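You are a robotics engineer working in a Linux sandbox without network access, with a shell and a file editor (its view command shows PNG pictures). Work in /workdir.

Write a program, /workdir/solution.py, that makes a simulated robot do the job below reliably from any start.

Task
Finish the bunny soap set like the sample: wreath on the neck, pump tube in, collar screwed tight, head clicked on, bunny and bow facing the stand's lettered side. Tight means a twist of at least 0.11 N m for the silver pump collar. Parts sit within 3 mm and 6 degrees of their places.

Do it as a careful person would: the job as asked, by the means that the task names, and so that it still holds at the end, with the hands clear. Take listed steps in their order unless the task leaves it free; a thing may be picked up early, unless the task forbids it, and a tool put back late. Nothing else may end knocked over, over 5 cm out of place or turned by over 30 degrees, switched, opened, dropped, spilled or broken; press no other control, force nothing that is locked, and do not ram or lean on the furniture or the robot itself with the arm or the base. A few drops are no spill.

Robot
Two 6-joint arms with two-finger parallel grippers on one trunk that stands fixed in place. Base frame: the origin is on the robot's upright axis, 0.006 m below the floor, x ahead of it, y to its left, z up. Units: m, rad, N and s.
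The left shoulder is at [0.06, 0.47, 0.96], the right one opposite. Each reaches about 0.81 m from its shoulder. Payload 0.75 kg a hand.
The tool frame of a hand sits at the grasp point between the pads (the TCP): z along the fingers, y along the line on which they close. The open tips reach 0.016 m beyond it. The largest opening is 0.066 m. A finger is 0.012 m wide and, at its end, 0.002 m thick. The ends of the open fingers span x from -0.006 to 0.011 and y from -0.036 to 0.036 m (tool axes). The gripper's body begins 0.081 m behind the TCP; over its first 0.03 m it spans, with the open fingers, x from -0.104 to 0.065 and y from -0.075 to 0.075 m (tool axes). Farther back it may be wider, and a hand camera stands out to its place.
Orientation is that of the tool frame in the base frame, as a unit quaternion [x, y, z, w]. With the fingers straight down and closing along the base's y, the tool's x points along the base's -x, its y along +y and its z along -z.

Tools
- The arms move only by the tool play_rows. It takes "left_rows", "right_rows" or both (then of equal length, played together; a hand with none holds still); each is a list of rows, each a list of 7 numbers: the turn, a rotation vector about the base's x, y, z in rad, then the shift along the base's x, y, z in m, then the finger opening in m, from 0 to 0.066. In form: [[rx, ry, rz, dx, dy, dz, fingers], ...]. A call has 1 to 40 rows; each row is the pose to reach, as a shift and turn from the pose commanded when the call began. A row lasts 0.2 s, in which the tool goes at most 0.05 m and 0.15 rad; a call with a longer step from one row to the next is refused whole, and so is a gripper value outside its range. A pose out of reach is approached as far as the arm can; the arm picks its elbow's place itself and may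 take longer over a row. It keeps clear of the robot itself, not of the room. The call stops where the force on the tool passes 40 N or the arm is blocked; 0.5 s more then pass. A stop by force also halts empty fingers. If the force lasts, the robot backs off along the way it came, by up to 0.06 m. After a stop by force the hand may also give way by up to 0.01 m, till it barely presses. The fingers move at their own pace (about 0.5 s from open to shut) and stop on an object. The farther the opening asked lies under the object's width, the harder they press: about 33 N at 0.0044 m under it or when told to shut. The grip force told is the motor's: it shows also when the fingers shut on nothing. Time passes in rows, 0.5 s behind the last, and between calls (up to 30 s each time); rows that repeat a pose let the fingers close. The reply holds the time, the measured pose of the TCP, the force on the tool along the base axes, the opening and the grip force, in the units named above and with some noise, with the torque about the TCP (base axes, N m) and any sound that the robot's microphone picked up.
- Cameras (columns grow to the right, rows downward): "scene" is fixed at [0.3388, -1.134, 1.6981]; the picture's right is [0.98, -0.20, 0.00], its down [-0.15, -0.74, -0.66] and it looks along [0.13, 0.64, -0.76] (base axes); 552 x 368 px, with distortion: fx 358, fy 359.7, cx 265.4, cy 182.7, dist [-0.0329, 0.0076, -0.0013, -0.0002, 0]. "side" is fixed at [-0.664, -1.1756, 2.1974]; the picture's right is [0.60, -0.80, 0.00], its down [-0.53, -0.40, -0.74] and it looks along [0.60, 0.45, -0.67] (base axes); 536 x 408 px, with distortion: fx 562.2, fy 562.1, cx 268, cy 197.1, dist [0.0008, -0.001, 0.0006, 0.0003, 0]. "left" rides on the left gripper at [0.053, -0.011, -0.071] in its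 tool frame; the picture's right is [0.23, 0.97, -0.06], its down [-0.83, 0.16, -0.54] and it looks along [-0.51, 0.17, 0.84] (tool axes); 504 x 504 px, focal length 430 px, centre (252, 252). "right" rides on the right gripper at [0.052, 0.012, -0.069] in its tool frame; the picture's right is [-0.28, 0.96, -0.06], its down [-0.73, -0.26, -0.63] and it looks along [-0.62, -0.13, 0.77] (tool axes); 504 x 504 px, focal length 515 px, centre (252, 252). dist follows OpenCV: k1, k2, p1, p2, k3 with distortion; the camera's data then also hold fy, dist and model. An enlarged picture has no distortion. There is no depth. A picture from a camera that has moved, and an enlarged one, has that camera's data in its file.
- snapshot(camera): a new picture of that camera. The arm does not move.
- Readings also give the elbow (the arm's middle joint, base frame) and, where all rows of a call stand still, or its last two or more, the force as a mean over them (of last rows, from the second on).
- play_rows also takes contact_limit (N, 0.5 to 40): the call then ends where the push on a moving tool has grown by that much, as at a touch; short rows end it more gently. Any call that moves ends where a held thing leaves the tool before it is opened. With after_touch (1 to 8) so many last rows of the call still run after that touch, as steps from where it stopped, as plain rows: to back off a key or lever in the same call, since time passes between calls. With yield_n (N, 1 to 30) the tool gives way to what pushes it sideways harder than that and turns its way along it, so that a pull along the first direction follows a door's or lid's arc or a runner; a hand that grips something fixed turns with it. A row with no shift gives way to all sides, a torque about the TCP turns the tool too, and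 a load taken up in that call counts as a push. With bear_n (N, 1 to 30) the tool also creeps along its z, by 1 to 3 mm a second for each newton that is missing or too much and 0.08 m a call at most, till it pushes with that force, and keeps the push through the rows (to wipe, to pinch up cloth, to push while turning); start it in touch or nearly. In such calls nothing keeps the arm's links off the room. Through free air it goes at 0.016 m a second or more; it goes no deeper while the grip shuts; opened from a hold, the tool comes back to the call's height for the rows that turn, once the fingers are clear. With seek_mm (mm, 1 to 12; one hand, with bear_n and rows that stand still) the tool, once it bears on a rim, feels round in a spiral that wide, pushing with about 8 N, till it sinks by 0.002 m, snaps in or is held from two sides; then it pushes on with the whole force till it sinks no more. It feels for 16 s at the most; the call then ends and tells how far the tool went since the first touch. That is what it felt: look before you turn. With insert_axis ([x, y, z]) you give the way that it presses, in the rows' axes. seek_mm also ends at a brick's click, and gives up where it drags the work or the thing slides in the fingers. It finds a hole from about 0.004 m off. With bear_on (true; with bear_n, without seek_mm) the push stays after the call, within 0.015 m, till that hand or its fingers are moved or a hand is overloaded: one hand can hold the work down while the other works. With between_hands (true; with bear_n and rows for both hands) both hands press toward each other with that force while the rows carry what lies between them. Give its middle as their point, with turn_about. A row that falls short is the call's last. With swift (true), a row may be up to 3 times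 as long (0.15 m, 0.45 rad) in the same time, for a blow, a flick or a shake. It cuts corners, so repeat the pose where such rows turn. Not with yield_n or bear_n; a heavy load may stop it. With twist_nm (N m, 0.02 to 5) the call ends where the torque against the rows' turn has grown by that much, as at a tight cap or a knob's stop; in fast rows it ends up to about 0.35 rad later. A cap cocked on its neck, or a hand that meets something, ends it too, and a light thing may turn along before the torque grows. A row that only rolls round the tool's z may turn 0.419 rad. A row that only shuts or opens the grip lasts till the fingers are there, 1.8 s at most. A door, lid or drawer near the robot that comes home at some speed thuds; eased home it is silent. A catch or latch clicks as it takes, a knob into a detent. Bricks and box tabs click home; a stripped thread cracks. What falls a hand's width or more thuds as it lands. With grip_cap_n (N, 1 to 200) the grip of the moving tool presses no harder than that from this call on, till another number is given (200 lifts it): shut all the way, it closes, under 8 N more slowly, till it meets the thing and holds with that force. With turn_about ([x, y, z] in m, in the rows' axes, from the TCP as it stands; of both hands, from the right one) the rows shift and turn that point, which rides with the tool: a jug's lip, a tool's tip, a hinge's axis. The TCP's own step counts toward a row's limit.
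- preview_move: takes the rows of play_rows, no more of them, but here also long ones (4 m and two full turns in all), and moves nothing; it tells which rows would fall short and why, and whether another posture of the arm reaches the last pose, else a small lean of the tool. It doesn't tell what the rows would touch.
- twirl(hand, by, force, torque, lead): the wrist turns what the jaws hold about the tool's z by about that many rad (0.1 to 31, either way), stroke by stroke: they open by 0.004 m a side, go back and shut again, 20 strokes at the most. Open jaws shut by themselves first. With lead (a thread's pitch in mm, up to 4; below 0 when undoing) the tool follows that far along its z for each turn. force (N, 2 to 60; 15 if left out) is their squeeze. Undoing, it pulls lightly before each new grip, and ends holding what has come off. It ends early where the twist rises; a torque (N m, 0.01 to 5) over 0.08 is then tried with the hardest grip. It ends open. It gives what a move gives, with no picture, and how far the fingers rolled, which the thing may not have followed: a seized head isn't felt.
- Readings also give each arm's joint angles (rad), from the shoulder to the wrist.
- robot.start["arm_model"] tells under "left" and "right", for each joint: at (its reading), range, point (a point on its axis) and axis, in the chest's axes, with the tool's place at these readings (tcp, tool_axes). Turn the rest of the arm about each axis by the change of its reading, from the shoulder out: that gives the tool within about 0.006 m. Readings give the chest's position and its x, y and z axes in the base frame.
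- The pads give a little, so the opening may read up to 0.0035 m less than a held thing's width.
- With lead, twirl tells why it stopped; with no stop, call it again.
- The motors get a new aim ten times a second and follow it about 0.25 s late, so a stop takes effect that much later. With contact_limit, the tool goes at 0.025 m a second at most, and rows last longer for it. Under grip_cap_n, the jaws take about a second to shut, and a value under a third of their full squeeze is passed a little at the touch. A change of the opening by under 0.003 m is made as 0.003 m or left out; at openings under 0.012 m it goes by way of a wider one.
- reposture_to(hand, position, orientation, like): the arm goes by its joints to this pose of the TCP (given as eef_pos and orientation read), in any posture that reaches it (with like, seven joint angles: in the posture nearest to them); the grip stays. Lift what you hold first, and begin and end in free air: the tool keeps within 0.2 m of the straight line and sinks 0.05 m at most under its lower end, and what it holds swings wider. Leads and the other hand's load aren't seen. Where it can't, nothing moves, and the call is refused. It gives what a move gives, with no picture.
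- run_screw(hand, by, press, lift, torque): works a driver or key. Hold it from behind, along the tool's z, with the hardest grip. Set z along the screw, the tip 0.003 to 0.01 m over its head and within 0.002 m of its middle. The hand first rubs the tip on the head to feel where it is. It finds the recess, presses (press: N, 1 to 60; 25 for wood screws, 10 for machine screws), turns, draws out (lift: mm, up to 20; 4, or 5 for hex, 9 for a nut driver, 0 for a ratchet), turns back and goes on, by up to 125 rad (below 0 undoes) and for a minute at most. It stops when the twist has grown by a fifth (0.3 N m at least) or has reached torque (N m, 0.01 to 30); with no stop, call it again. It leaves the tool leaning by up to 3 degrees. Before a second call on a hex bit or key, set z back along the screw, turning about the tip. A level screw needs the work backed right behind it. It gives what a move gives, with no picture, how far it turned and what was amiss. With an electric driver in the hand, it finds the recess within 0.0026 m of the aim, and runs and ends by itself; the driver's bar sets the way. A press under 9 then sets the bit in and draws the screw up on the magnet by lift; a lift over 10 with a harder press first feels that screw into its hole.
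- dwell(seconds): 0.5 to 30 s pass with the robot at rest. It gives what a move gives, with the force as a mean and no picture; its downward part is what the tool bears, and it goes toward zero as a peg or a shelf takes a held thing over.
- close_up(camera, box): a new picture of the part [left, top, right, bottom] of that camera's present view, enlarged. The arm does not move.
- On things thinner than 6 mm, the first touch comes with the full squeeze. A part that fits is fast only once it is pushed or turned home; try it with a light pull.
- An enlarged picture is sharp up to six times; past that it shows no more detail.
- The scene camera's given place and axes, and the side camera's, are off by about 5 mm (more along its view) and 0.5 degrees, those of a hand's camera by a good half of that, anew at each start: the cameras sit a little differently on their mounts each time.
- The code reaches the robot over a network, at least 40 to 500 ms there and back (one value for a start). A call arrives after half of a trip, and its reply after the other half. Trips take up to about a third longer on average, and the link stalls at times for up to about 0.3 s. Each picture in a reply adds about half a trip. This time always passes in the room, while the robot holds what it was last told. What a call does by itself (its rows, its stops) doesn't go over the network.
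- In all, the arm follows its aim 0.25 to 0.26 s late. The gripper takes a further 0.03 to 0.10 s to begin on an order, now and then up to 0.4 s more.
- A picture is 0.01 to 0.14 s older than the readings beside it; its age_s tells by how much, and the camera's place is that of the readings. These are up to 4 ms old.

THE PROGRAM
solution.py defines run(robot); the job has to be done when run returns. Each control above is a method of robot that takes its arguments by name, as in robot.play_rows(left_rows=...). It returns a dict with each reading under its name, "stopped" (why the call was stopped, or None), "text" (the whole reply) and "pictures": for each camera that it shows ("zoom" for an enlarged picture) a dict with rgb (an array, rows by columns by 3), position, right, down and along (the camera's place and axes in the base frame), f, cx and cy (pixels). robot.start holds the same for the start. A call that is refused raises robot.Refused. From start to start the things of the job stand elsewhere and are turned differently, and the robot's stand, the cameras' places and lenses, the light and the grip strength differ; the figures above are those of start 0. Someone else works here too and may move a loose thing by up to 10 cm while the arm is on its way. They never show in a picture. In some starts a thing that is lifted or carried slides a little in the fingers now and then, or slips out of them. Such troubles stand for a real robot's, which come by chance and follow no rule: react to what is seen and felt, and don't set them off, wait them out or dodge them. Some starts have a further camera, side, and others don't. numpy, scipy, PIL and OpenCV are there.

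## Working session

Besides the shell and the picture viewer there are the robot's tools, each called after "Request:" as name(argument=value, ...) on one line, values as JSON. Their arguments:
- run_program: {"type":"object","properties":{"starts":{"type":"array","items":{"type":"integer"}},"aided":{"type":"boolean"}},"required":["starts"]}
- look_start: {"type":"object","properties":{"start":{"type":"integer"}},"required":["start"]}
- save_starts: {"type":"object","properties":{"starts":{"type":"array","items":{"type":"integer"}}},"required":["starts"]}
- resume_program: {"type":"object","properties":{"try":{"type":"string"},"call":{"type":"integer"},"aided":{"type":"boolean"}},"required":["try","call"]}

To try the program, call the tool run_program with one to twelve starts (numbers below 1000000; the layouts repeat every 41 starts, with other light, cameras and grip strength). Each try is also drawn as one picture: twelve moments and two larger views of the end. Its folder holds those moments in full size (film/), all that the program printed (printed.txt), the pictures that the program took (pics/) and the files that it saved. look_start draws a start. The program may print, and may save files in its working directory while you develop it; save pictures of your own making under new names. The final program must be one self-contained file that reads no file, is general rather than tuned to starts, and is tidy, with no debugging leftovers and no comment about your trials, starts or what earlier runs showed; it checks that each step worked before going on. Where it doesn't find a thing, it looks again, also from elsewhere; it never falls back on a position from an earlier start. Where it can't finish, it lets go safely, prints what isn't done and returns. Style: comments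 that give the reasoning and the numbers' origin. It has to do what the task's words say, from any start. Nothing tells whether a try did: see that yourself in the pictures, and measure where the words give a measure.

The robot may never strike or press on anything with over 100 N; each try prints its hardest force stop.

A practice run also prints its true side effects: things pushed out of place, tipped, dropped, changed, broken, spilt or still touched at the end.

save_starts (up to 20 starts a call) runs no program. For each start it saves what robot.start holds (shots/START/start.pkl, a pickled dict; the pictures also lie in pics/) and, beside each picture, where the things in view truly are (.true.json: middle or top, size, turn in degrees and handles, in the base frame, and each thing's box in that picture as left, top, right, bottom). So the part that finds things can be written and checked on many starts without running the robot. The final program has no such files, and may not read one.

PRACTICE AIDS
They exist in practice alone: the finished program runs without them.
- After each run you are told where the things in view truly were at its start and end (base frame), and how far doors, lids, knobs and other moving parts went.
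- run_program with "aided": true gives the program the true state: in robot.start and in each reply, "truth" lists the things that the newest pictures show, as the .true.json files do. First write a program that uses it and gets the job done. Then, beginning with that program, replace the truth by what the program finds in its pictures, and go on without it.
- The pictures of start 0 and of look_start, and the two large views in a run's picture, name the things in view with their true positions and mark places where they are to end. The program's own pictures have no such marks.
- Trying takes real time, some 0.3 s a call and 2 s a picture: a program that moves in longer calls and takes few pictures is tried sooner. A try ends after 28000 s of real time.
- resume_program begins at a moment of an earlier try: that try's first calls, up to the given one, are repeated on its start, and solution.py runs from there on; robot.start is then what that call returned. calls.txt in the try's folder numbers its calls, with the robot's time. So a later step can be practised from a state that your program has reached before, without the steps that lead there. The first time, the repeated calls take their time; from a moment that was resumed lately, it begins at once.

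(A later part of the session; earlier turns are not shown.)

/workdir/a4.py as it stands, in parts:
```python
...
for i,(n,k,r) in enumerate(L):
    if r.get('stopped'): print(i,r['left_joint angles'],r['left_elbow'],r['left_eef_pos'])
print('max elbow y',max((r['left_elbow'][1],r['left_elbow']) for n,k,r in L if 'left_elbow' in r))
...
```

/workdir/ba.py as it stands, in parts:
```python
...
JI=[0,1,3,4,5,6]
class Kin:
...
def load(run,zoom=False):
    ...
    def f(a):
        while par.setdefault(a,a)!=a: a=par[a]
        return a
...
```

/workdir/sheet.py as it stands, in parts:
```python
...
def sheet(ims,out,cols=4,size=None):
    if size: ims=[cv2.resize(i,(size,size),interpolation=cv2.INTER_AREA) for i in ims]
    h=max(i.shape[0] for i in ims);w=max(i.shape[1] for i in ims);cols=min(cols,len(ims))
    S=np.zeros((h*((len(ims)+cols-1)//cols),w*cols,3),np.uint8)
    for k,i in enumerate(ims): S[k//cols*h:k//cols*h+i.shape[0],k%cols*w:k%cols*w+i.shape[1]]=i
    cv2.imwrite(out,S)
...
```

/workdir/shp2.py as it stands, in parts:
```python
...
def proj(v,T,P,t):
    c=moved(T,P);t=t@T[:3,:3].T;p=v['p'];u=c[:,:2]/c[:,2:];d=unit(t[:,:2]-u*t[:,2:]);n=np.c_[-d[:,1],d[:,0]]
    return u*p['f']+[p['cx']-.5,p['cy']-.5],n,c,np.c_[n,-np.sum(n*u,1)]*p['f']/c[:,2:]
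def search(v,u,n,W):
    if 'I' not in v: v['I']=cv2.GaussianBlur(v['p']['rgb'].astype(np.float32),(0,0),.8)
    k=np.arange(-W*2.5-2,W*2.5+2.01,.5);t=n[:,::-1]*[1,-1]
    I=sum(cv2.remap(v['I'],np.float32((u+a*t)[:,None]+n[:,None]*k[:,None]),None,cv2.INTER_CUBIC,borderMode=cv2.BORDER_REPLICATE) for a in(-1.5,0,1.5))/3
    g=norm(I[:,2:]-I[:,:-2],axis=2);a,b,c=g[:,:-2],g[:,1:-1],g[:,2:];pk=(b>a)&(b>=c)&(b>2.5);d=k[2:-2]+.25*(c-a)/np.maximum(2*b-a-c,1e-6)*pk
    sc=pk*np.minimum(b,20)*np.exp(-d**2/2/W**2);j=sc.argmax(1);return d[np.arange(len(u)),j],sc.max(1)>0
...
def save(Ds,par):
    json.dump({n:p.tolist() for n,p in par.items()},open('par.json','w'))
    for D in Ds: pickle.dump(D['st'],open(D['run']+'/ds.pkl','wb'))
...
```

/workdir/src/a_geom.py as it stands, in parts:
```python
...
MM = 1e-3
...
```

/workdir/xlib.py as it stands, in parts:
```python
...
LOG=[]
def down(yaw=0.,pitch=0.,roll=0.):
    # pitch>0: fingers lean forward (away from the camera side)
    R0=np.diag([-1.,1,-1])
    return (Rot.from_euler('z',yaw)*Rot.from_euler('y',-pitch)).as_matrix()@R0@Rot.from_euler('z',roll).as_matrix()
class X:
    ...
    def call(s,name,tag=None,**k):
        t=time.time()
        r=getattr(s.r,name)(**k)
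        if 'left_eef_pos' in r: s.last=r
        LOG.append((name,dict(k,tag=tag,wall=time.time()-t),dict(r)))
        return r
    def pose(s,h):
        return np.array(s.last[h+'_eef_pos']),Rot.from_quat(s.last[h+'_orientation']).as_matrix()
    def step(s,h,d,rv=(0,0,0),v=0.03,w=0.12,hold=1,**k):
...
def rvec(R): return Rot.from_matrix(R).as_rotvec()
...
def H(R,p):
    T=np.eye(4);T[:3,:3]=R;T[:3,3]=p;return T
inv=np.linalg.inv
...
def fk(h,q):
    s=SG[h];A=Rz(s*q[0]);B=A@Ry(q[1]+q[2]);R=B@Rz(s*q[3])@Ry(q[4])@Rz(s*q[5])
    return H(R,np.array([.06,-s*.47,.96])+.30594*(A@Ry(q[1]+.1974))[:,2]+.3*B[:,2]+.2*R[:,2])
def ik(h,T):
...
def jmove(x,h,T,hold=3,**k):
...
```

View /workdir/start0/pics/000_scene.png

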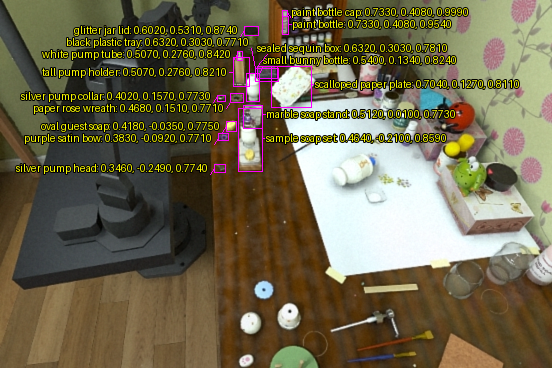

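```bash
cd /workdir && cat sheet.py && cat dist.py && python3 dist.py | head -60 && cat shots/0/pics/*left*.true.json | head -80; ls runs/006_start2
```

```text
import pickle,numpy as np,cv2,sys
def sheet(ims,out,cols=4,size=None):
    if size: ims=[cv2.resize(i,(size,size),interpolation=cv2.INTER_AREA) for i in ims]
    h=max(i.shape[0] for i in ims);w=max(i.shape[1] for i in ims);cols=min(cols,len(ims))
    S=np.zeros((h*((len(ims)+cols-1)//cols),w*cols,3),np.uint8)
    for k,i in enumerate(ims): S[k//cols*h:k//cols*h+i.shape[0],k%cols*w:k%cols*w+i.shape[1]]=i
    cv2.imwrite(out,S)
if __name__=='__main__':
    L=pickle.load(open(sys.argv[1]+'/log.pkl','rb'));ims=[]
    for i,(n,k,r) in enumerate(L):
        tag=k.get('tag')
        if n in('snapshot','close_up') and eval(sys.argv[2]):
            im=list(r['pictures'].values())[0]['rgb'][:,:,::-1].copy();cv2.putText(im,f'{i} {tag}',(5,20),0,0.7,(0,255,0),2);ims.append(im)
    sheet(ims,sys.argv[3] if len(sys.argv)>3 else 'v/a.jpg',int(sys.argv[4]) if len(sys.argv)>4 else 4,int(sys.argv[5]) if len(sys.argv)>5 else None);print(len(ims))
import json,pickle,numpy as np,glob
names=["marble soap stand","small bunny bottle","paper rose wreath","white pump tube","purple satin bow","oval guest soap","silver pump collar","silver pump head","tall pump holder","sample soap set","sealed sequin box","scalloped paper plate","glitter jar"]
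S=sorted(int(p.split('/')[1]) for p in glob.glob('shots/*'))
T={}
for s in S:
    T[s]={}
    for f in glob.glob(f'shots/{s}/pics/*.true.json'):
        for t in json.load(open(f))['things']: T[s][t['name']]=t
alln=set(n for s in S for n in T[s])
print(alln)
for n in names:
    print(n)
    for s in S:
        t=T[s].get(n)
        if t: print('  ',s,t['centre'],t['size'],t['yaw'],t['tilt'],t['foot_top_z'], [k for k in t if k not in('name','centre','size','yaw','tilt','foot_top_z','box')] or '')
for s in S:
    d=pickle.load(open(f'shots/{s}/start.pkl','rb'))
    print(s,d['left_eef_pos'],d['right_eef_pos'],{c:(np.round(p['position'],2).tolist() if c in('scene','side') else '',p['f'],p['rgb'].shape[:2]) for c,p in d['pictures'].items()}, d['arm_model']['left']['point'][1])
{'marble soap stand', 'tall pump holder', 'flat paintbrush', 'small bunny bottle', 'white pump tube', 'sealed sequin box', 'paper rose wreath', 'silver pump head', 'glitter jar', 'glitter jar lid', 'oval guest soap', 'purple satin bow', 'paint bottle cap', 'wrapped napkin pack', 'gel pen cap', 'scalloped paper plate', 'soap dispenser bottle', 'sample soap set', 'marble paperweight', 'silver pump collar', 'black plastic tray', 'paint bottle'}
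marble soap stand
   0 [0.512, 0.01, 0.773] [0.131, 0.071, 0.015] -104.0 0 [0.765, 0.78] 
   1 [0.479, 0.028, 0.776] [0.139, 0.076, 0.016] -75.0 0 [0.768, 0.784] 
   2 [0.43, 0.099, 0.767] [0.146, 0.08, 0.017] 177.0 0 [0.758, 0.775] 
   3 [0.428, 0.045, 0.77] [0.13, 0.07, 0.015] 160.0 0 [0.763, 0.778] 
   4 [0.507, 0.114, 0.766] [0.148, 0.08, 0.017] -21.0 0 [0.757, 0.775] 
   5 [0.486, -0.007, 0.777] [0.151, 0.082, 0.017] -113.0 0 [0.769, 0.786] 
   6 [0.5, 0.062, 0.769] [0.14, 0.076, 0.016] -80.0 0 [0.761, 0.777] 
   7 [0.514, 0.055, 0.777] [0.142, 0.077, 0.016] -95.0 0 [0.768, 0.785] 
   8 [0.456, 0.016, 0.765] [0.134, 0.073, 0.015] -101.0 0 [0.758, 0.773] 
   9 [0.518, -0.073, 0.763] [0.142, 0.077, 0.016] -105.0 0 [0.755, 0.771] 
   10 [0.443, -0.016, 0.763] [0.136, 0.074, 0.016] -85.0 0 [0.755, 0.771] 
   11 [0.456, -0.111, 0.775] [0.132, 0.072, 0.015] 7.0 0 [0.767, 0.782] 
   12 [0.488, 0.071, 0.772] [0.132, 0.071, 0.015] -111.0 0 [0.764, 0.779] 
   13 [0.42, -0.046, 0.765] [0.138, 0.075, 0.016] -151.0 0 [0.757, 0.773] 
   14 [0.418, -0.055, 0.761] [0.151, 0.082, 0.017] -157.0 0 [0.752, 0.769] 
   15 [0.374, 0.069, 0.76] [0.136, 0.074, 0.016] -54.0 0 [0.753, 0.768] 
   16 [0.385, 0.119, 0.759] [0.134, 0.073, 0.015] -72.0 0 [0.751, 0.766] 
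   17 [0.509, -0.004, 0.774] [0.144, 0.078, 0.016] -158.0 0 [0.766, 0.783] 
   18 [0.49, -0.028, 0.768] [0.134, 0.073, 0.015] 68.0 0 [0.76, 0.775] 
   19 [0.49, 0.02, 0.775] [0.146, 0.079, 0.017] 77.0 0 [0.767, 0.784] 
small bunny bottle
   0 [0.54, 0.134, 0.824] [0.055, 0.055, 0.118] 108.0 0 [0.765, 0.883] 
   1 [0.453, 0.182, 0.83] [0.058, 0.058, 0.125] 12.0 0 [0.768, 0.893] 
   2 [0.276, 0.285, 0.824] [0.061, 0.061, 0.132] -85.0 0 [0.758, 0.89] 
   3 [0.494, 0.203, 0.821] [0.054, 0.054, 0.117] -44.0 0 [0.763, 0.88] 
   4 [0.367, 0.227, 0.824] [0.062, 0.062, 0.133] -58.0 0 [0.757, 0.891] 
   5 [0.447, 0.151, 0.837] [0.063, 0.063, 0.136] -74.0 0 [0.769, 0.905] 
   6 [0.405, 0.314, 0.824] [0.058, 0.058, 0.126] -57.0 0 [0.761, 0.887] 
   7 [0.477, 0.178, 0.832] [0.059, 0.059, 0.128] -68.0 0 [0.768, 0.896] 
   8 [0.481, 0.127, 0.818] [0.056, 0.056, 0.12] -74.0 0 [0.758, 0.878] 
   9 [0.494, 0.066, 0.819] [0.059, 0.059, 0.128] -162.0 0 [0.755, 0.883] 
   10 [0.396, 0.236, 0.816] [0.057, 0.057, 0.122] -91.0 0 [0.755, 0.877] 
   11 [0.446, 0.202, 0.827] [0.055, 0.055, 0.119] 81.0 0 [0.767, 0.886] 
   12 [0.411, 0.329, 0.823] [0.055, 0.055, 0.118] -57.0 0 [0.764, 0.882] 
   13 [0.393, 0.101, 0.819] [0.057, 0.057, 0.124] 38.0 0 [0.757, 0.881] 
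   14 [0.355, 0.23, 0.82] [0.063, 0.063, 0.136] -104.0 0 [0.752, 0.888] 
   15 [0.418, 0.227, 0.814] [0.057, 0.057, 0.123] -62.0 0 [0.753, 0.875] 
   16 [0.462, 0.236, 0.811] [0.056, 0.056, 0.12] -95.0 0 [0.751, 0.871] 
   17 [0.435, 0.141, 0.83] [0.06, 0.06, 0.129] -81.0 0 [0.766, 0.895] 
   18 [0.488, 0.149, 0.82] [0.056, 0.056, 0.12] 108.0 0 [0.76, 0.88] 
   19 [0.54, 0.164, 0.833] [0.061, 0.061, 0.131] -98.0 0 [0.767, 0.898] 
paper rose wreath
   0 [0.468, 0.151, 0.771] [0.055, 0.055, 0.01] -148.0 0 [0.765, 0.776] 
   1 [0.339, 0.148, 0.773] [0.059, 0.059, 0.011] -119.0 0 [0.768, 0.779] 
   2 [0.31, 0.168, 0.764] [0.062, 0.062, 0.012] -133.0 0 [0.758, 0.77] 
   3 [0.327, -0.047, 0.768] [0.055, 0.055, 0.01] 179.0 0 [0.763, 0.773] 
   4 [0.285, 0.253, 0.763] [0.062, 0.062, 0.012] -26.0 0 [0.757, 0.769] 
   5 [0.375, -0.051, 0.775] [0.064, 0.064, 0.012] -85.0 0 [0.769, 0.78] 
   6 [0.376, 0.058, 0.767] [0.059, 0.059, 0.011] 175.0 0 [0.761, 0.772] 
   7 [0.361, 0.125, 0.774] [0.06, 0.06, 0.011] -169.0 0 [0.769, 0.78] 
   8 [0.381, 0.193, 0.763] [0.056, 0.056, 0.01] -108.0 0 [0.758, 0.768] 
   9 [0.425, 0.107, 0.761] [0.06, 0.06, 0.011] -90.0 0 [0.755, 0.766] 
   10 [0.325, 0.152, 0.76] [0.057, 0.057, 0.011] -143.0 0 [0.755, 0.766] 
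   11 [0.421, 0.12, 0.773] [0.056, 0.056, 0.01] -97.0 0 [0.767, 0.778] 
   12 [0.358, 0.097, 0.769] [0.055, 0.055, 0.01] 180.0 0 [0.764, 0.774] 
   13 [0.292, 0.118, 0.763] [0.058, 0.058, 0.011] -147.0 0 [0.757, 0.768] 
   14 [0.359, 0.148, 0.758] [0.064, 0.064, 0.012] -80.0 0 [0.752, 0.764] 
   15 [0.34, 0.199, 0.758] [0.057, 0.057, 0.011] -76.0 0 [0.753, 0.763] 
{"time_s": 0.0, "things": [{"name": "marble soap stand", "centre": [0.512, 0.01, 0.773], "size": [0.131, 0.071, 0.015], "yaw": -104.0, "tilt": 0, "foot_top_z": [0.765, 0.78], "box": [0, 180, 41, 204]}, {"name": "small bunny bottle", "centre": [0.54, 0.134, 0.824], "size": [0.055, 0.055, 0.118], "yaw": 108.0, "tilt": 0, "foot_top_z": [0.765, 0.883], "box": [60, 238, 144, 361]}, {"name": "paper rose wreath", "centre": [0.468, 0.151, 0.771], "size": [0.055, 0.055, 0.01], "yaw": -148.0, "tilt": 0, "foot_top_z": [0.765, 0.776], "box": [112, 159, 178, 223]}, {"name": "white pump tube", "centre": [0.507, 0.276, 0.842], "size": [0.023, 0.022, 0.141], "yaw": 143.0, "tilt": 0, "foot_top_z": [0.771, 0.912], "box": [280, 322, 312, 375]}, {"name": "purple satin bow", "centre": [0.383, -0.092, 0.771], "size": [0.037, 0.027, 0.012], "yaw": -163.0, "tilt": 0, "foot_top_z": [0.765, 0.778]}, {"name": "oval guest soap", "centre": [0.418, -0.035, 0.775], "size": [0.047, 0.033, 0.019], "yaw": 36.0, "tilt": 0, "foot_top_z": [0.765, 0.784]}, {"name": "silver pump collar", "centre": [0.402, 0.157, 0.773], "size": [0.031, 0.031, 0.015], "yaw": -159.0, "tilt": 0, "foot_top_z": [0.765, 0.78], "box": [138, 90, 183, 137]}, {"name": "silver pump head", "centre": [0.346, -0.249, 0.774], "size": [0.048, 0.02, 0.017], "yaw": 128.0, "tilt": 0, "foot_top_z": [0.765, 0.782]}, {"name": "tall pump holder", "centre": [0.507, 0.276, 0.821], "size": [0.064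, 0.064, 0.112], "yaw": -107.0, "tilt": 0, "foot_top_z": [0.765, 0.878], "box": [234, 209, 333, 357]}, {"name": "sample soap set", "centre": [0.464, -0.21, 0.859], "size": [0.14, 0.079, 0.188], "yaw": -97.0, "tilt": 0, "foot_top_z": [0.765, 0.953]}, {"name": "sealed sequin box", "centre": [0.632, 0.303, 0.781], "size": [0.066, 0.084, 0.024], "yaw": -96.0, "tilt": 0, "foot_top_z": [0.769, 0.793], "box": [237, 328, 322, 400]}, {"name": "black plastic tray", "centre": [0.632, 0.303, 0.771], "size": [0.085, 0.1, 0.012], "yaw": -96.0, "tilt": 0, "foot_top_z": [0.765, 0.777], "box": [228, 311, 330, 395]}, {"name": "scalloped paper plate", "centre": [0.704, 0.127, 0.811], "size": [0.155, 0.164, 0.009], "yaw": -70.0, "tilt": 35, "foot_top_z": [0.759, 0.863], "box": [18, 329, 174, 500]}, {"name": "paint bottle cap", "centre": [0.733, 0.408, 0.999], "size": [0.027, 0.027, 0.02], "yaw": -12.0, "tilt": 0, "foot_top_z": [0.989, 1.009]}, {"name": "paint bottle", "centre": [0.733, 0.408, 0.954], "size": [0.034, 0.034, 0.092], "yaw": -12.0, "tilt": 0, "foot_top_z": [0.908, 1.0]}, {"name": "glitter jar lid", "centre": [0.602, 0.531, 0.874], "size": [0.066, 0.066, 0.013], "yaw": -45.0, "tilt": 0, "foot_top_z": [0.867, 0.88], "box": [497, 433, 504, 461]}]}calls.txt
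ds.pkl
film
film.png
log.pkl
pics
printed.txt
solution.py
```

```bash
cd /workdir && python3 - <<'E'
import pickle
L=pickle.load(open('runs/004_start14/log.pkl','rb'))
print([(i,n[:4],k.get('tag')) for i,(n,k,r) in enumerate(L) if n in('snapshot','close_up')])
E
python3 sheet.py runs/004_start14 "tag in ('set','sample')" v/a.jpg 4 400
```

```text
[(3, 'snap', 'hand'), (4, 'clos', 'fing'), (6, 'snap', 'hand'), (7, 'clos', 'fing'), (9, 'snap', 'hand'), (10, 'clos', 'fing'), (12, 'clos', 'fing'), (15, 'snap', 'collar'), (16, 'clos', 'collar'), (18, 'snap', 'collar'), (19, 'clos', 'collar'), (21, 'snap', 'collar'), (22, 'clos', 'collar'), (25, 'snap', 'head'), (26, 'clos', 'head'), (28, 'snap', 'head'), (29, 'clos', 'head'), (31, 'snap', 'head'), (32, 'clos', 'head'), (35, 'snap', 'stand'), (36, 'clos', 'stand'), (38, 'snap', 'stand'), (39, 'clos', 'stand'), (42, 'snap', 'set'), (43, 'clos', 'set'), (45, 'snap', 'set'), (46, 'clos', 'set'), (48, 'snap', 'set'), (49, 'clos', 'set'), (51, 'snap', 'set'), (52, 'clos', 'set'), (56, 'snap', 'bottle'), (57, 'clos', 'bottle'), (59, 'snap', 'bottle'), (60, 'clos', 'bottle'), (62, 'snap', 'bottle'), (63, 'clos', 'bottle'), (65, 'snap', 'bottle'), (66, 'clos', 'bottle'), (69, 'snap', 'tube'), (70, 'clos', 'tube'), (72, 'snap', 'tube'), (73, 'clos', 'tube'), (75, 'snap', 'tube'), (76, 'clos', 'tube'), (78, 'snap', 'tube'), (79, 'clos', 'tube'), (82, 'snap', 'wreath'), (83, 'clos', 'wreath'), (85, 'snap', 'wreath'), (86, 'clos', 'wreath'), (88, 'snap', 'wreath'), (89, 'clos', 'wreath'), (92, 'snap', 'bow'), (93, 'clos', 'bow'), (95, 'snap', 'bow'), (96, 'clos', 'bow'), (99, 'snap', 'soap'), (100, 'clos', 'soap'), (102, 'snap', 'soap'), (103, 'clos', 'soap')]
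8
```

```bash
cd /workdir && python3 sheet.py runs/004_start14 "i in (42,43,46,49,52,16,19,26,29,57,70,73,83,86,93,96)" v/a.jpg 4 400
```

```text
16
```

View /workdir/v/a.jpg

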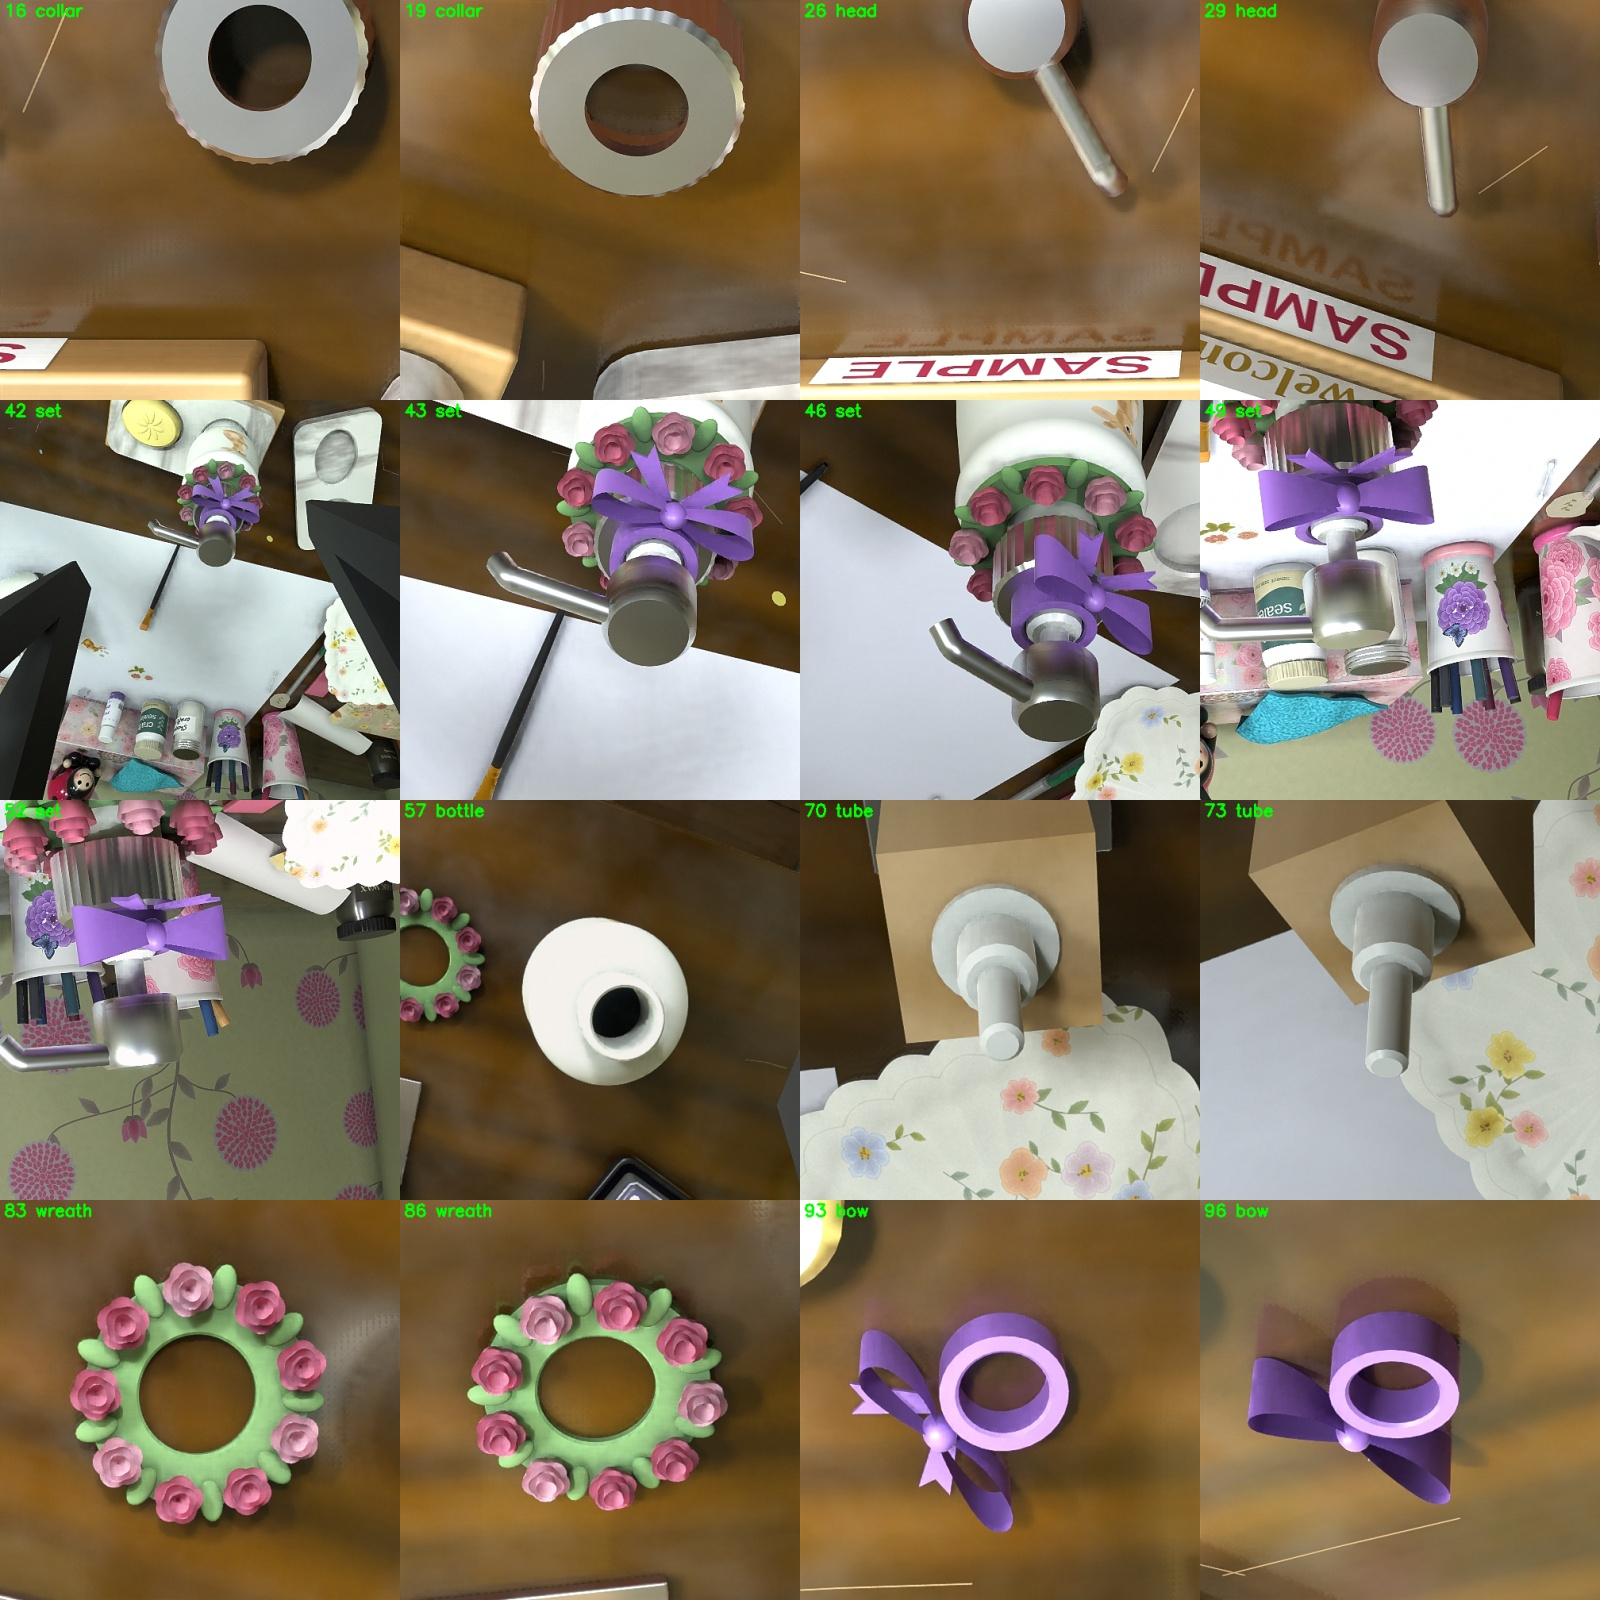

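```bash
cd /workdir && python3 - <<'E'
import pickle,cv2
from sheet import sheet
ims=[]
L=pickle.load(open('runs/004_start14/log.pkl','rb'))
for i in (4,7,10,12):
    ims.append(list(L[i][2]['pictures'].values())[0]['rgb'][:,:,::-1].copy())
L=pickle.load(open('runs/006_start2/log.pkl','rb'))
last=None
for i,(n,k,r) in enumerate(L):
    if 'left_opening' in r: last=r
    if k.get('tag')=='fing':
        print(i,n,k,last['left_opening'],last['right_opening'])
        if len(ims)<12: ims.append(list(r['pictures'].values())[0]['rgb'][:,:,::-1].copy())
import numpy as np
ims=[(255*(i/255.)**.6).astype(np.uint8) for i in ims]
sheet(ims,'v/a.jpg',4,400)
E
```

```text
116 snapshot {'camera': 'right', 'tag': 'fing', 'wall': 0.4817671775817871} 0.066 0.066
118 snapshot {'camera': 'right', 'tag': 'fing', 'wall': 0.39672064781188965} 0.066 0.05
120 snapshot {'camera': 'right', 'tag': 'fing', 'wall': 0.41573333740234375} 0.066 0.035
122 snapshot {'camera': 'right', 'tag': 'fing', 'wall': 0.5464074611663818} 0.066 0.02
124 snapshot {'camera': 'right', 'tag': 'fing', 'wall': 0.3955495357513428} 0.066 0.01
126 snapshot {'camera': 'right', 'tag': 'fing', 'wall': 0.36235761642456055} 0.066 0.0
128 snapshot {'camera': 'right', 'tag': 'fing', 'wall': 0.38216519355773926} 0.066 0.03
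130 snapshot {'camera': 'right', 'tag': 'fing', 'wall': 0.38735198974609375} 0.066 0.066
259 snapshot {'camera': 'left', 'tag': 'fing', 'wall': 0.4149162769317627} 0.066 0.066
261 snapshot {'camera': 'left', 'tag': 'fing', 'wall': 0.3905198574066162} 0.05 0.066
263 snapshot {'camera': 'left', 'tag': 'fing', 'wall': 0.4249093532562256} 0.035 0.066
265 snapshot {'camera': 'left', 'tag': 'fing', 'wall': 0.3875551223754883} 0.02 0.066
267 snapshot {'camera': 'left', 'tag': 'fing', 'wall': 0.556546688079834} 0.01 0.066
269 snapshot {'camera': 'left', 'tag': 'fing', 'wall': 0.3786592483520508} 0.0 0.066
271 snapshot {'camera': 'left', 'tag': 'fing', 'wall': 0.42756152153015137} 0.03 0.066
273 snapshot {'camera': 'left', 'tag': 'fing', 'wall': 0.40752482414245605} 0.066 0.066
```

View /workdir/v/a.jpg

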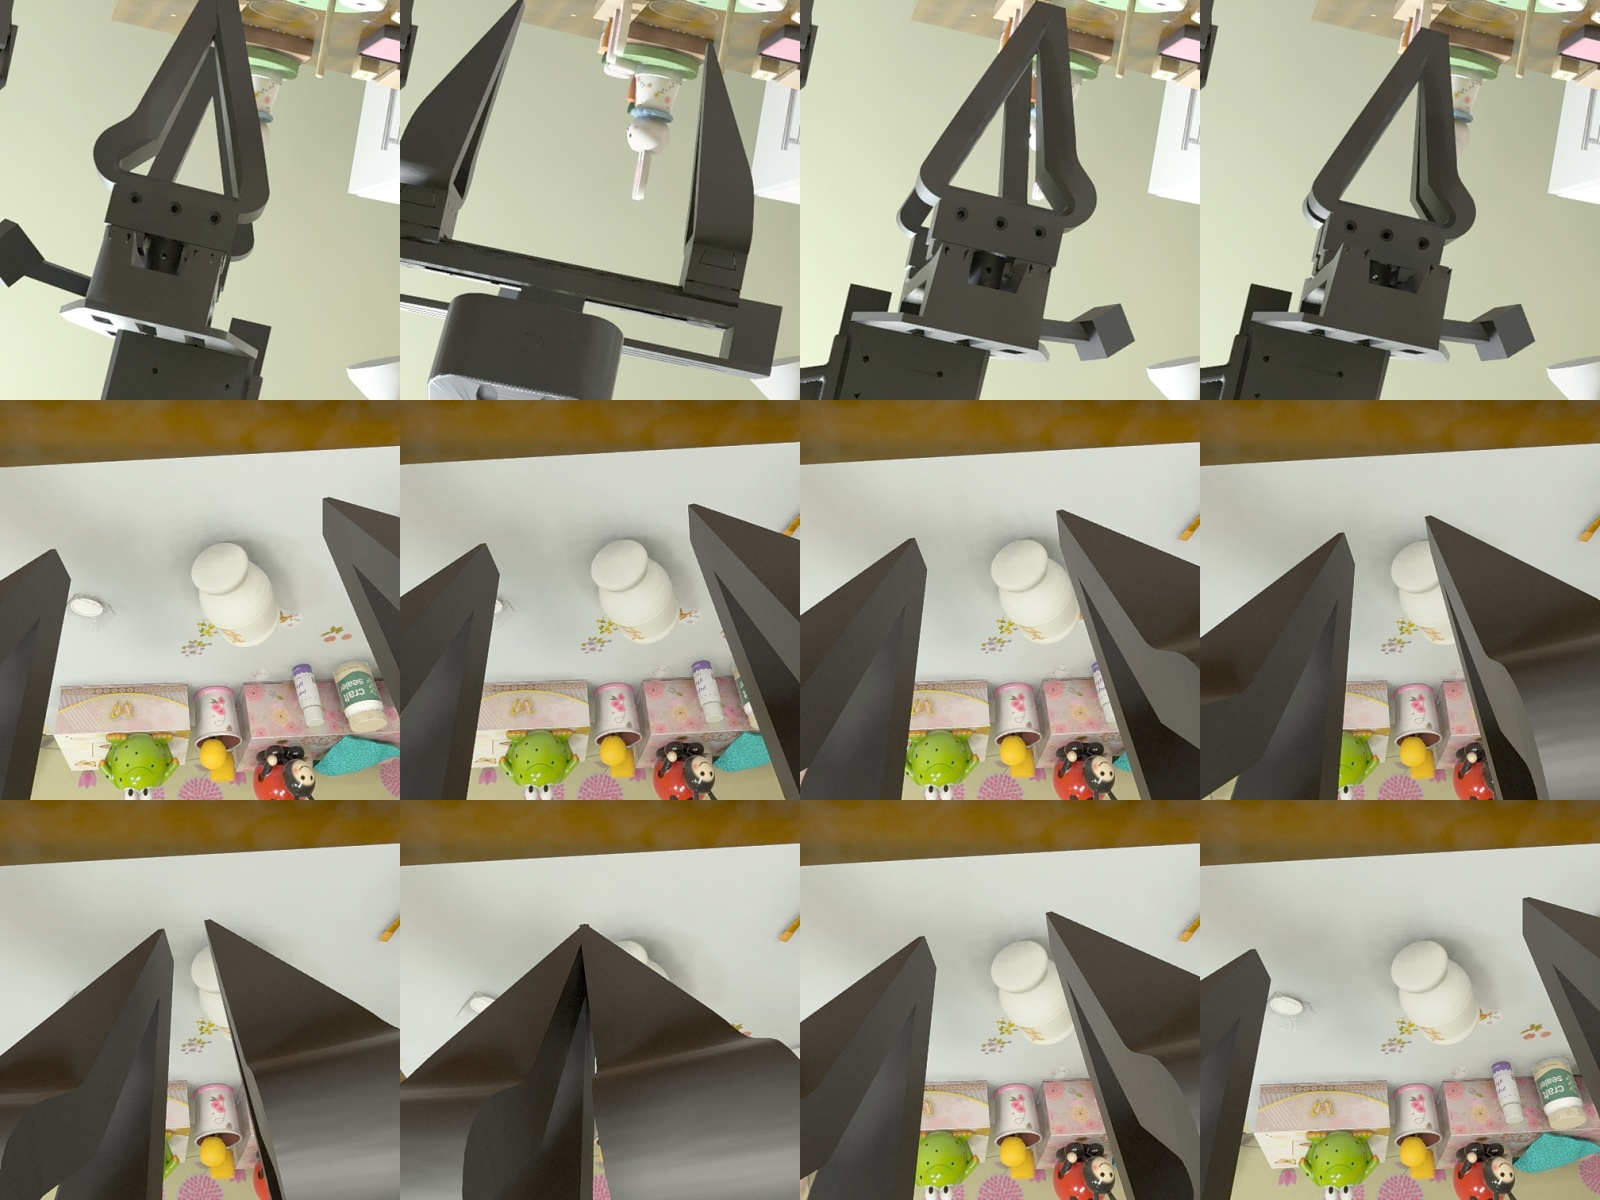

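```bash
cd /workdir && cat > e5.py <<'E'
def run(robot):
    x=X(robot);h='left'
    try:
        for P,yaw in (((.36,.16,1.04),-.7),((.36,.02,1.0),-.9)):
            jmove(x,'right',H(down(.3),(.3,-.35,1.1)))
            jmove(x,h,H(down(yaw),P))
            qc=np.array(x.last[h+'_joint angles'])[JI]
            def dq(d,tag):
                nonlocal qc
                A=fk(h,qc);qc=qc+d;B=fk(h,qc)
                x.call('play_rows',tag,**{h+'_rows':[[float(v) for v in [*rvec(B[:3,:3]@A[:3,:3].T),*(B[:3,3]-A[:3,3]),.066]]]});LOG[-1][1]['qc']=qc.copy()
            u=np.array([1,-1,-1,3,3,3])*.002
            for sg in (1,-1,1):
                for i in range(14): dq(sg*u,'st')
                x.call('dwell','dw',seconds=3);LOG[-1][1]['qc']=qc.copy()
    finally: x.save()
E
cat xlib.py e5.py > solution.py
cat > f3.py <<'E'
from shp2 import *
from scipy.optimize import least_squares
from scipy.spatial.transform import Rotation as Rot
ME={(15,'left'):[2.3,-.9,-1.5,-.2,.8,-3.9],(15,'right'):[2.9,-1,-1.8,-3.5,-3.3,-.4],(2,'left'):[-1.2,3,-1,4.5,-1.3,1.9],(2,'right'):[1.6,-.2,.5,1,-1.2,-5]}
V=[]
for st in (15,2):
    L=pickle.load(open(f'runs/006_start{st}/log.pkl','rb'))
    for n,k,r in L:
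        if 'left_opening' in r: last=r
        if k.get('tag')=='fing':
            h=k['camera'];p=r['pictures'][h];T=pose(last[h+'_eef_pos'],Rot.from_quat(last[h+'_orientation']).as_matrix());C=pose(p['position'],np.array([p['right'],p['down'],p['along']]).T)
            V.append(dict(p=p,M=inv(T)@C,o=last[h+'_opening'],c=list(ME).index((st,h))))
print({k:v for k,v in V[0]['p'].items() if k!='rgb'})
def edges(x,sg,o):
    x0,x1,y0,y1,zt,X0,X1,Y0,Y1,X2=x[(sg>0)*10:][:10];f=lambda a,b,c:np.array([a,sg*(b+o*500),c])*MM
    return [(f(x1,y1,zt),f(X2,Y1,-14)),(f(x0,y0,zt),f(X0,Y0,-14)),(f(x0,y0,zt),f(x1,y0,zt)),(f(x1,y0,zt),f(x1,y1,zt)),(f(x1,y0,zt),f(X1,Y0,-14))]
def pts(x,v):
    e=x[20+6*v['c']:][:6]*MM;T=inv(v['M']@pose(e[3:],e[:3]));P=[];t=[]
    for sg in(-1,1):
        for (a,b),n in zip(edges(x,sg,v['o']),(20,20,8,2,8)):
            for s in np.linspace(0,1,n+2)[1:-1]: P.append(a+(b-a)*s);t.append(b-a)
    return proj(v,T,np.array(P),np.array(t))[:2]
x0=np.r_[[-4,4,.5,1.5,16,-14,15,2,10,15]*2,np.ravel(list(ME.values()))];x=x0.copy();sg=np.r_[[5]*20,[.5,.5,.5,.3,.3,.3]*4]
for W in(14,10,7,5,3,2,1.5,1):
    ob=[]
    for v in V:
        u,n=pts(x,v);d,ok=search(v,u,n,W);ok&=(u>3).all(1)&(u<500).all(1)&(v['o']>.005);ob.append((u+n*d[:,None],n,ok))
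    res=lambda x:np.concatenate([np.sum((pts(x,v)[0]-a)*n,1)*ok for v,(a,n,ok) in zip(V,ob)]+[(x-x0)/sg*.3])
    x=least_squares(res,x,loss='cauchy',f_scale=W/2,max_nfev=6).x;print(W,np.percentile(abs(res(x)),[50,75,90]))
print(x[:20].reshape(2,10));print(x[20:].reshape(4,6));print((x-x0)[20:].reshape(4,6))
ims=[]
for v in V[::8]+V[2::8]:
    im=(255*(v['p']['rgb'][:,:,::-1]/255.)**.6).astype(np.uint8).copy()
    for q in pts(x,v)[0]: cv2.circle(im,tuple((q*16).astype(int)),20,(0,0,255),-1,cv2.LINE_AA,4)
    ims.append(im)
sheet(ims,'v/a.jpg',4,380)
E
OMP_NUM_THREADS=1 python3 f3.py
```

```text
{'position': array([ 0.36, -0.3 ,  1.11]), 'right': array([-0.04,  1.  ,  0.03]), 'down': array([0.64, 0.  , 0.77]), 'along': array([ 0.77,  0.04, -0.64]), 'f': 528.2, 'cx': 252.0, 'cy': 252.0, 'age_s': 0.042}
14 [0.97 3.45 9.59]
10 [0.42 1.04 1.95]
7 [0.35 0.82 1.42]
5 [0.33 0.76 1.38]
3 [0.32 0.72 1.29]
2 [0.29 0.68 1.22]
1.5 [0.27 0.67 1.19]
1 [0.24 0.6  1.12]
[[ -1.49   8.57  -0.07   1.47  16.2  -12.26  14.37   3.06  15.87  14.08]
 [ -1.26   8.7   -0.05   1.55  15.93 -11.54  20.06   2.74  14.85  14.56]]
[[ 2.08  5.43 -1.61 -1.01  0.6  -3.99]
 [ 6.61 -1.16  1.64 -3.34 -3.12 -0.41]
 [ 2.56 -0.31 -0.48  4.78 -1.11  2.11]
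 [ 1.52  2.04  5.78  0.59 -1.19 -5.09]]
[[-0.22  6.33 -0.11 -0.81 -0.2  -0.09]
 [ 3.71 -0.16  3.44  0.16  0.18 -0.01]
 [ 3.76 -3.31  0.52  0.28  0.19  0.21]
 [-0.08  2.24  5.28 -0.41  0.01 -0.09]]
```

Request:
run_program(starts=[2,15], aided=true)

```text
start 2: the program ran to its end; ended at 98 s after 94 calls; force stops 0; side effects: none; picture: runs/007_start2/film.png
truly, at the start (base frame, m): marble soap stand middle [0.43, 0.099, 0.767], turned 177.0 degrees; small bunny bottle middle [0.276, 0.285, 0.824], turned -85.0 degrees; paper rose wreath middle [0.31, 0.168, 0.764], turned -133.0 degrees; white pump tube middle [0.388, 0.273, 0.844], turned 82.0 degrees; purple satin bow middle [0.297, -0.001, 0.765], turned 52.0 degrees; oval guest soap middle [0.313, -0.071, 0.769], turned 108.0 degrees; silver pump collar middle [0.333, -0.173, 0.767], turned -158.0 degrees; silver pump head middle [0.325, 0.05, 0.768], turned -77.0 degrees; tall pump holder middle [0.388, 0.273, 0.821], turned -74.0 degrees; sample soap set middle [0.422, -0.071, 0.863], turned -87.0 degrees; scalloped paper plate middle [0.571, 0.294, 0.807], turned -62.0 degrees; wrapped napkin pack middle [0.596, 0.305, 0.804], turned -61.0 degrees; sealed sequin box middle [0.478, 0.454, 0.774], turned -54.0 degrees; black plastic tray middle [0.478, 0.454, 0.764], turned -54.0 degrees; flat paintbrush middle [0.58, -0.013, 0.763], turned -12.0 degrees; marble paperweight middle [0.623, 0.342, 0.782], turned -86.0 degrees
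truly, at the end (base frame, m): marble soap stand middle [0.43, 0.099, 0.767], turned 177.0 degrees; small bunny bottle middle [0.276, 0.285, 0.824], turned -85.0 degrees; paper rose wreath middle [0.31, 0.168, 0.764], turned -133.0 degrees; white pump tube middle [0.388, 0.273, 0.844], turned 82.0 degrees; purple satin bow middle [0.297, -0.001, 0.765], turned 52.0 degrees; oval guest soap middle [0.313, -0.071, 0.769], turned 108.0 degrees; silver pump collar middle [0.333, -0.173, 0.767], turned -158.0 degrees; silver pump head middle [0.325, 0.05, 0.768], turned -77.0 degrees; sample soap set middle [0.422, -0.071, 0.863], turned -87.0 degrees; tall pump holder middle [0.388, 0.273, 0.821], turned -74.0 degrees; flat paintbrush middle [0.58, -0.013, 0.763], turned -12.0 degrees; scalloped paper plate middle [0.571, 0.294, 0.807], turned -62.0 degrees

start 15: the program ran to its end; ended at 95 s after 94 calls; force stops 0; side effects: none; picture: runs/007_start15/film.png
truly, at the start (base frame, m): marble soap stand middle [0.374, 0.069, 0.76], turned -54.0 degrees; small bunny bottle middle [0.418, 0.227, 0.814], turned -62.0 degrees; paper rose wreath middle [0.34, 0.199, 0.758], turned -76.0 degrees; white pump tube middle [0.327, 0.329, 0.832], turned -52.0 degrees; purple satin bow middle [0.266, 0.014, 0.759], turned 146.0 degrees; oval guest soap middle [0.347, -0.22, 0.762], turned 35.0 degrees; silver pump collar middle [0.314, -0.055, 0.76], turned -60.0 degrees; silver pump head middle [0.293, -0.108, 0.761], turned -51.0 degrees; sample soap set middle [0.423, -0.148, 0.85], turned -86.0 degrees; flat paintbrush middle [0.582, -0.181, 0.757], turned -44.0 degrees; tall pump holder middle [0.327, 0.329, 0.811], turned -71.0 degrees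; scalloped paper plate middle [0.571, 0.217, 0.802], turned -61.0 degrees; paint bottle cap middle [0.514, 0.514, 0.986], turned -11.0 degrees; wrapped napkin pack middle [0.596, 0.229, 0.8], turned -60.0 degrees; soap dispenser bottle middle [0.746, -0.275, 0.795], turned -62.0 degrees; paint bottle middle [0.514, 0.514, 0.942], turned -11.0 degrees
truly, at the end (base frame, m): marble soap stand middle [0.374, 0.069, 0.76], turned -54.0 degrees; small bunny bottle middle [0.418, 0.227, 0.814], turned -62.0 degrees; paper rose wreath middle [0.34, 0.199, 0.758], turned -76.0 degrees; white pump tube middle [0.327, 0.329, 0.832], turned -52.0 degrees; purple satin bow middle [0.266, 0.014, 0.759], turned 146.0 degrees; oval guest soap middle [0.347, -0.22, 0.762], turned 35.0 degrees; silver pump collar middle [0.314, -0.055, 0.76], turned -60.0 degrees; silver pump head middle [0.293, -0.108, 0.761], turned -51.0 degrees; sample soap set middle [0.423, -0.148, 0.85], turned -86.0 degrees; tall pump holder middle [0.327, 0.329, 0.811], turned -71.0 degrees; scalloped paper plate middle [0.571, 0.217, 0.802], turned -61.0 degrees; wrapped napkin pack middle [0.596, 0.229, 0.8], turned -60.0 degrees; flat paintbrush middle [0.582, -0.181, 0.757], turned -44.0 degrees; gel pen cap middle [0.64, 0.182, 0.758], turned 98.0 degrees
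```

View /workdir/v/a.jpg

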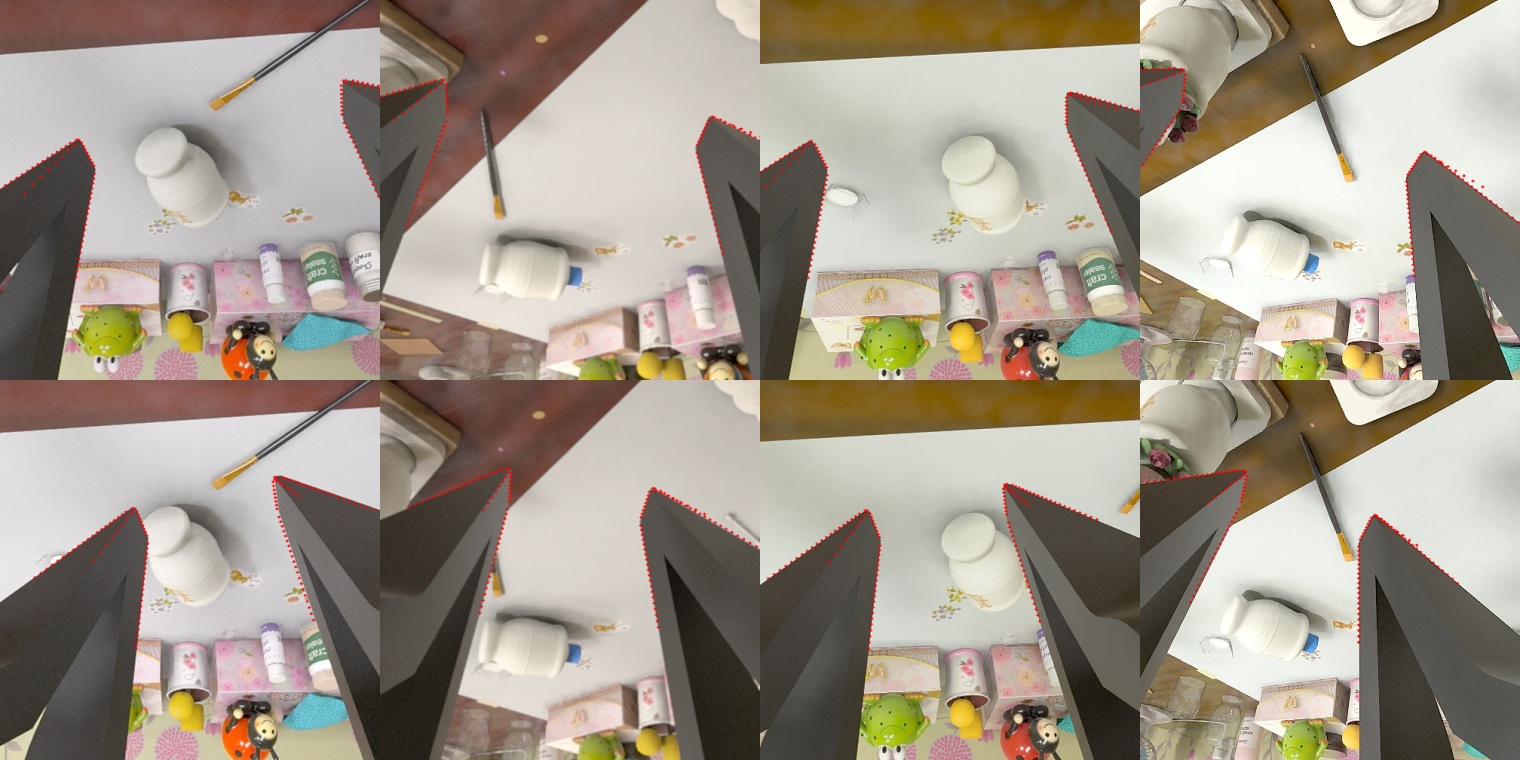

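```bash
cd /workdir
cat > a8.py <<'E'
from xlib import *
import matplotlib;matplotlib.use('Agg');import matplotlib.pyplot as plt
np.set_printoptions(precision=5,suppress=True,linewidth=200)
f,ax=plt.subplots(2,6,figsize=(18,7))
for a,st in zip(ax,(2,15)):
    L=pickle.load(open(f'runs/007_start{st}/log.pkl','rb'))
    print({k:v for k,v in L[0][2]['pictures']['left'].items() if k!='rgb'})
    L=[l for l in L if 'qc' in l[1]]
    qc=np.array([l[1]['qc'] for l in L]);q=np.array([np.array(l[2]['left_joint angles'])[JI] for l in L])
    e=np.array([fk('left',qq)[:3,3]-l[2]['left_eef_pos'] for qq,l in zip(q,L)]);print(e.mean(0),e.std(0),L[5][2]['chest position'],L[5][2]['chest axes'])
    q=np.array([ik('left',H(fk('left',qq)[:3,:3],l[2]['left_eef_pos'])) for qq,l in zip(q,L)])
    for j in range(6):
        for s in (slice(0,45),slice(45,90)): a[j].plot((qc[s,j]-qc[s][0,j])*1e3,(q[s,j]-qc[s][0,j])*1e3,'.-')
        a[j].grid()
plt.tight_layout();plt.savefig('v/a.png',dpi=80)
E
python3 a8.py
```

```text
Traceback (most recent call last):
  File "/workdir/a8.py", line 2, in <module>
    import matplotlib;matplotlib.use('Agg');import matplotlib.pyplot as plt
    ^^^^^^^^^^^^^^^^^
ModuleNotFoundError: No module named 'matplotlib'
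```

View /workdir/v/a.png

```text
The path /workdir/v/a.png does not exist. Please provide a valid path.
```

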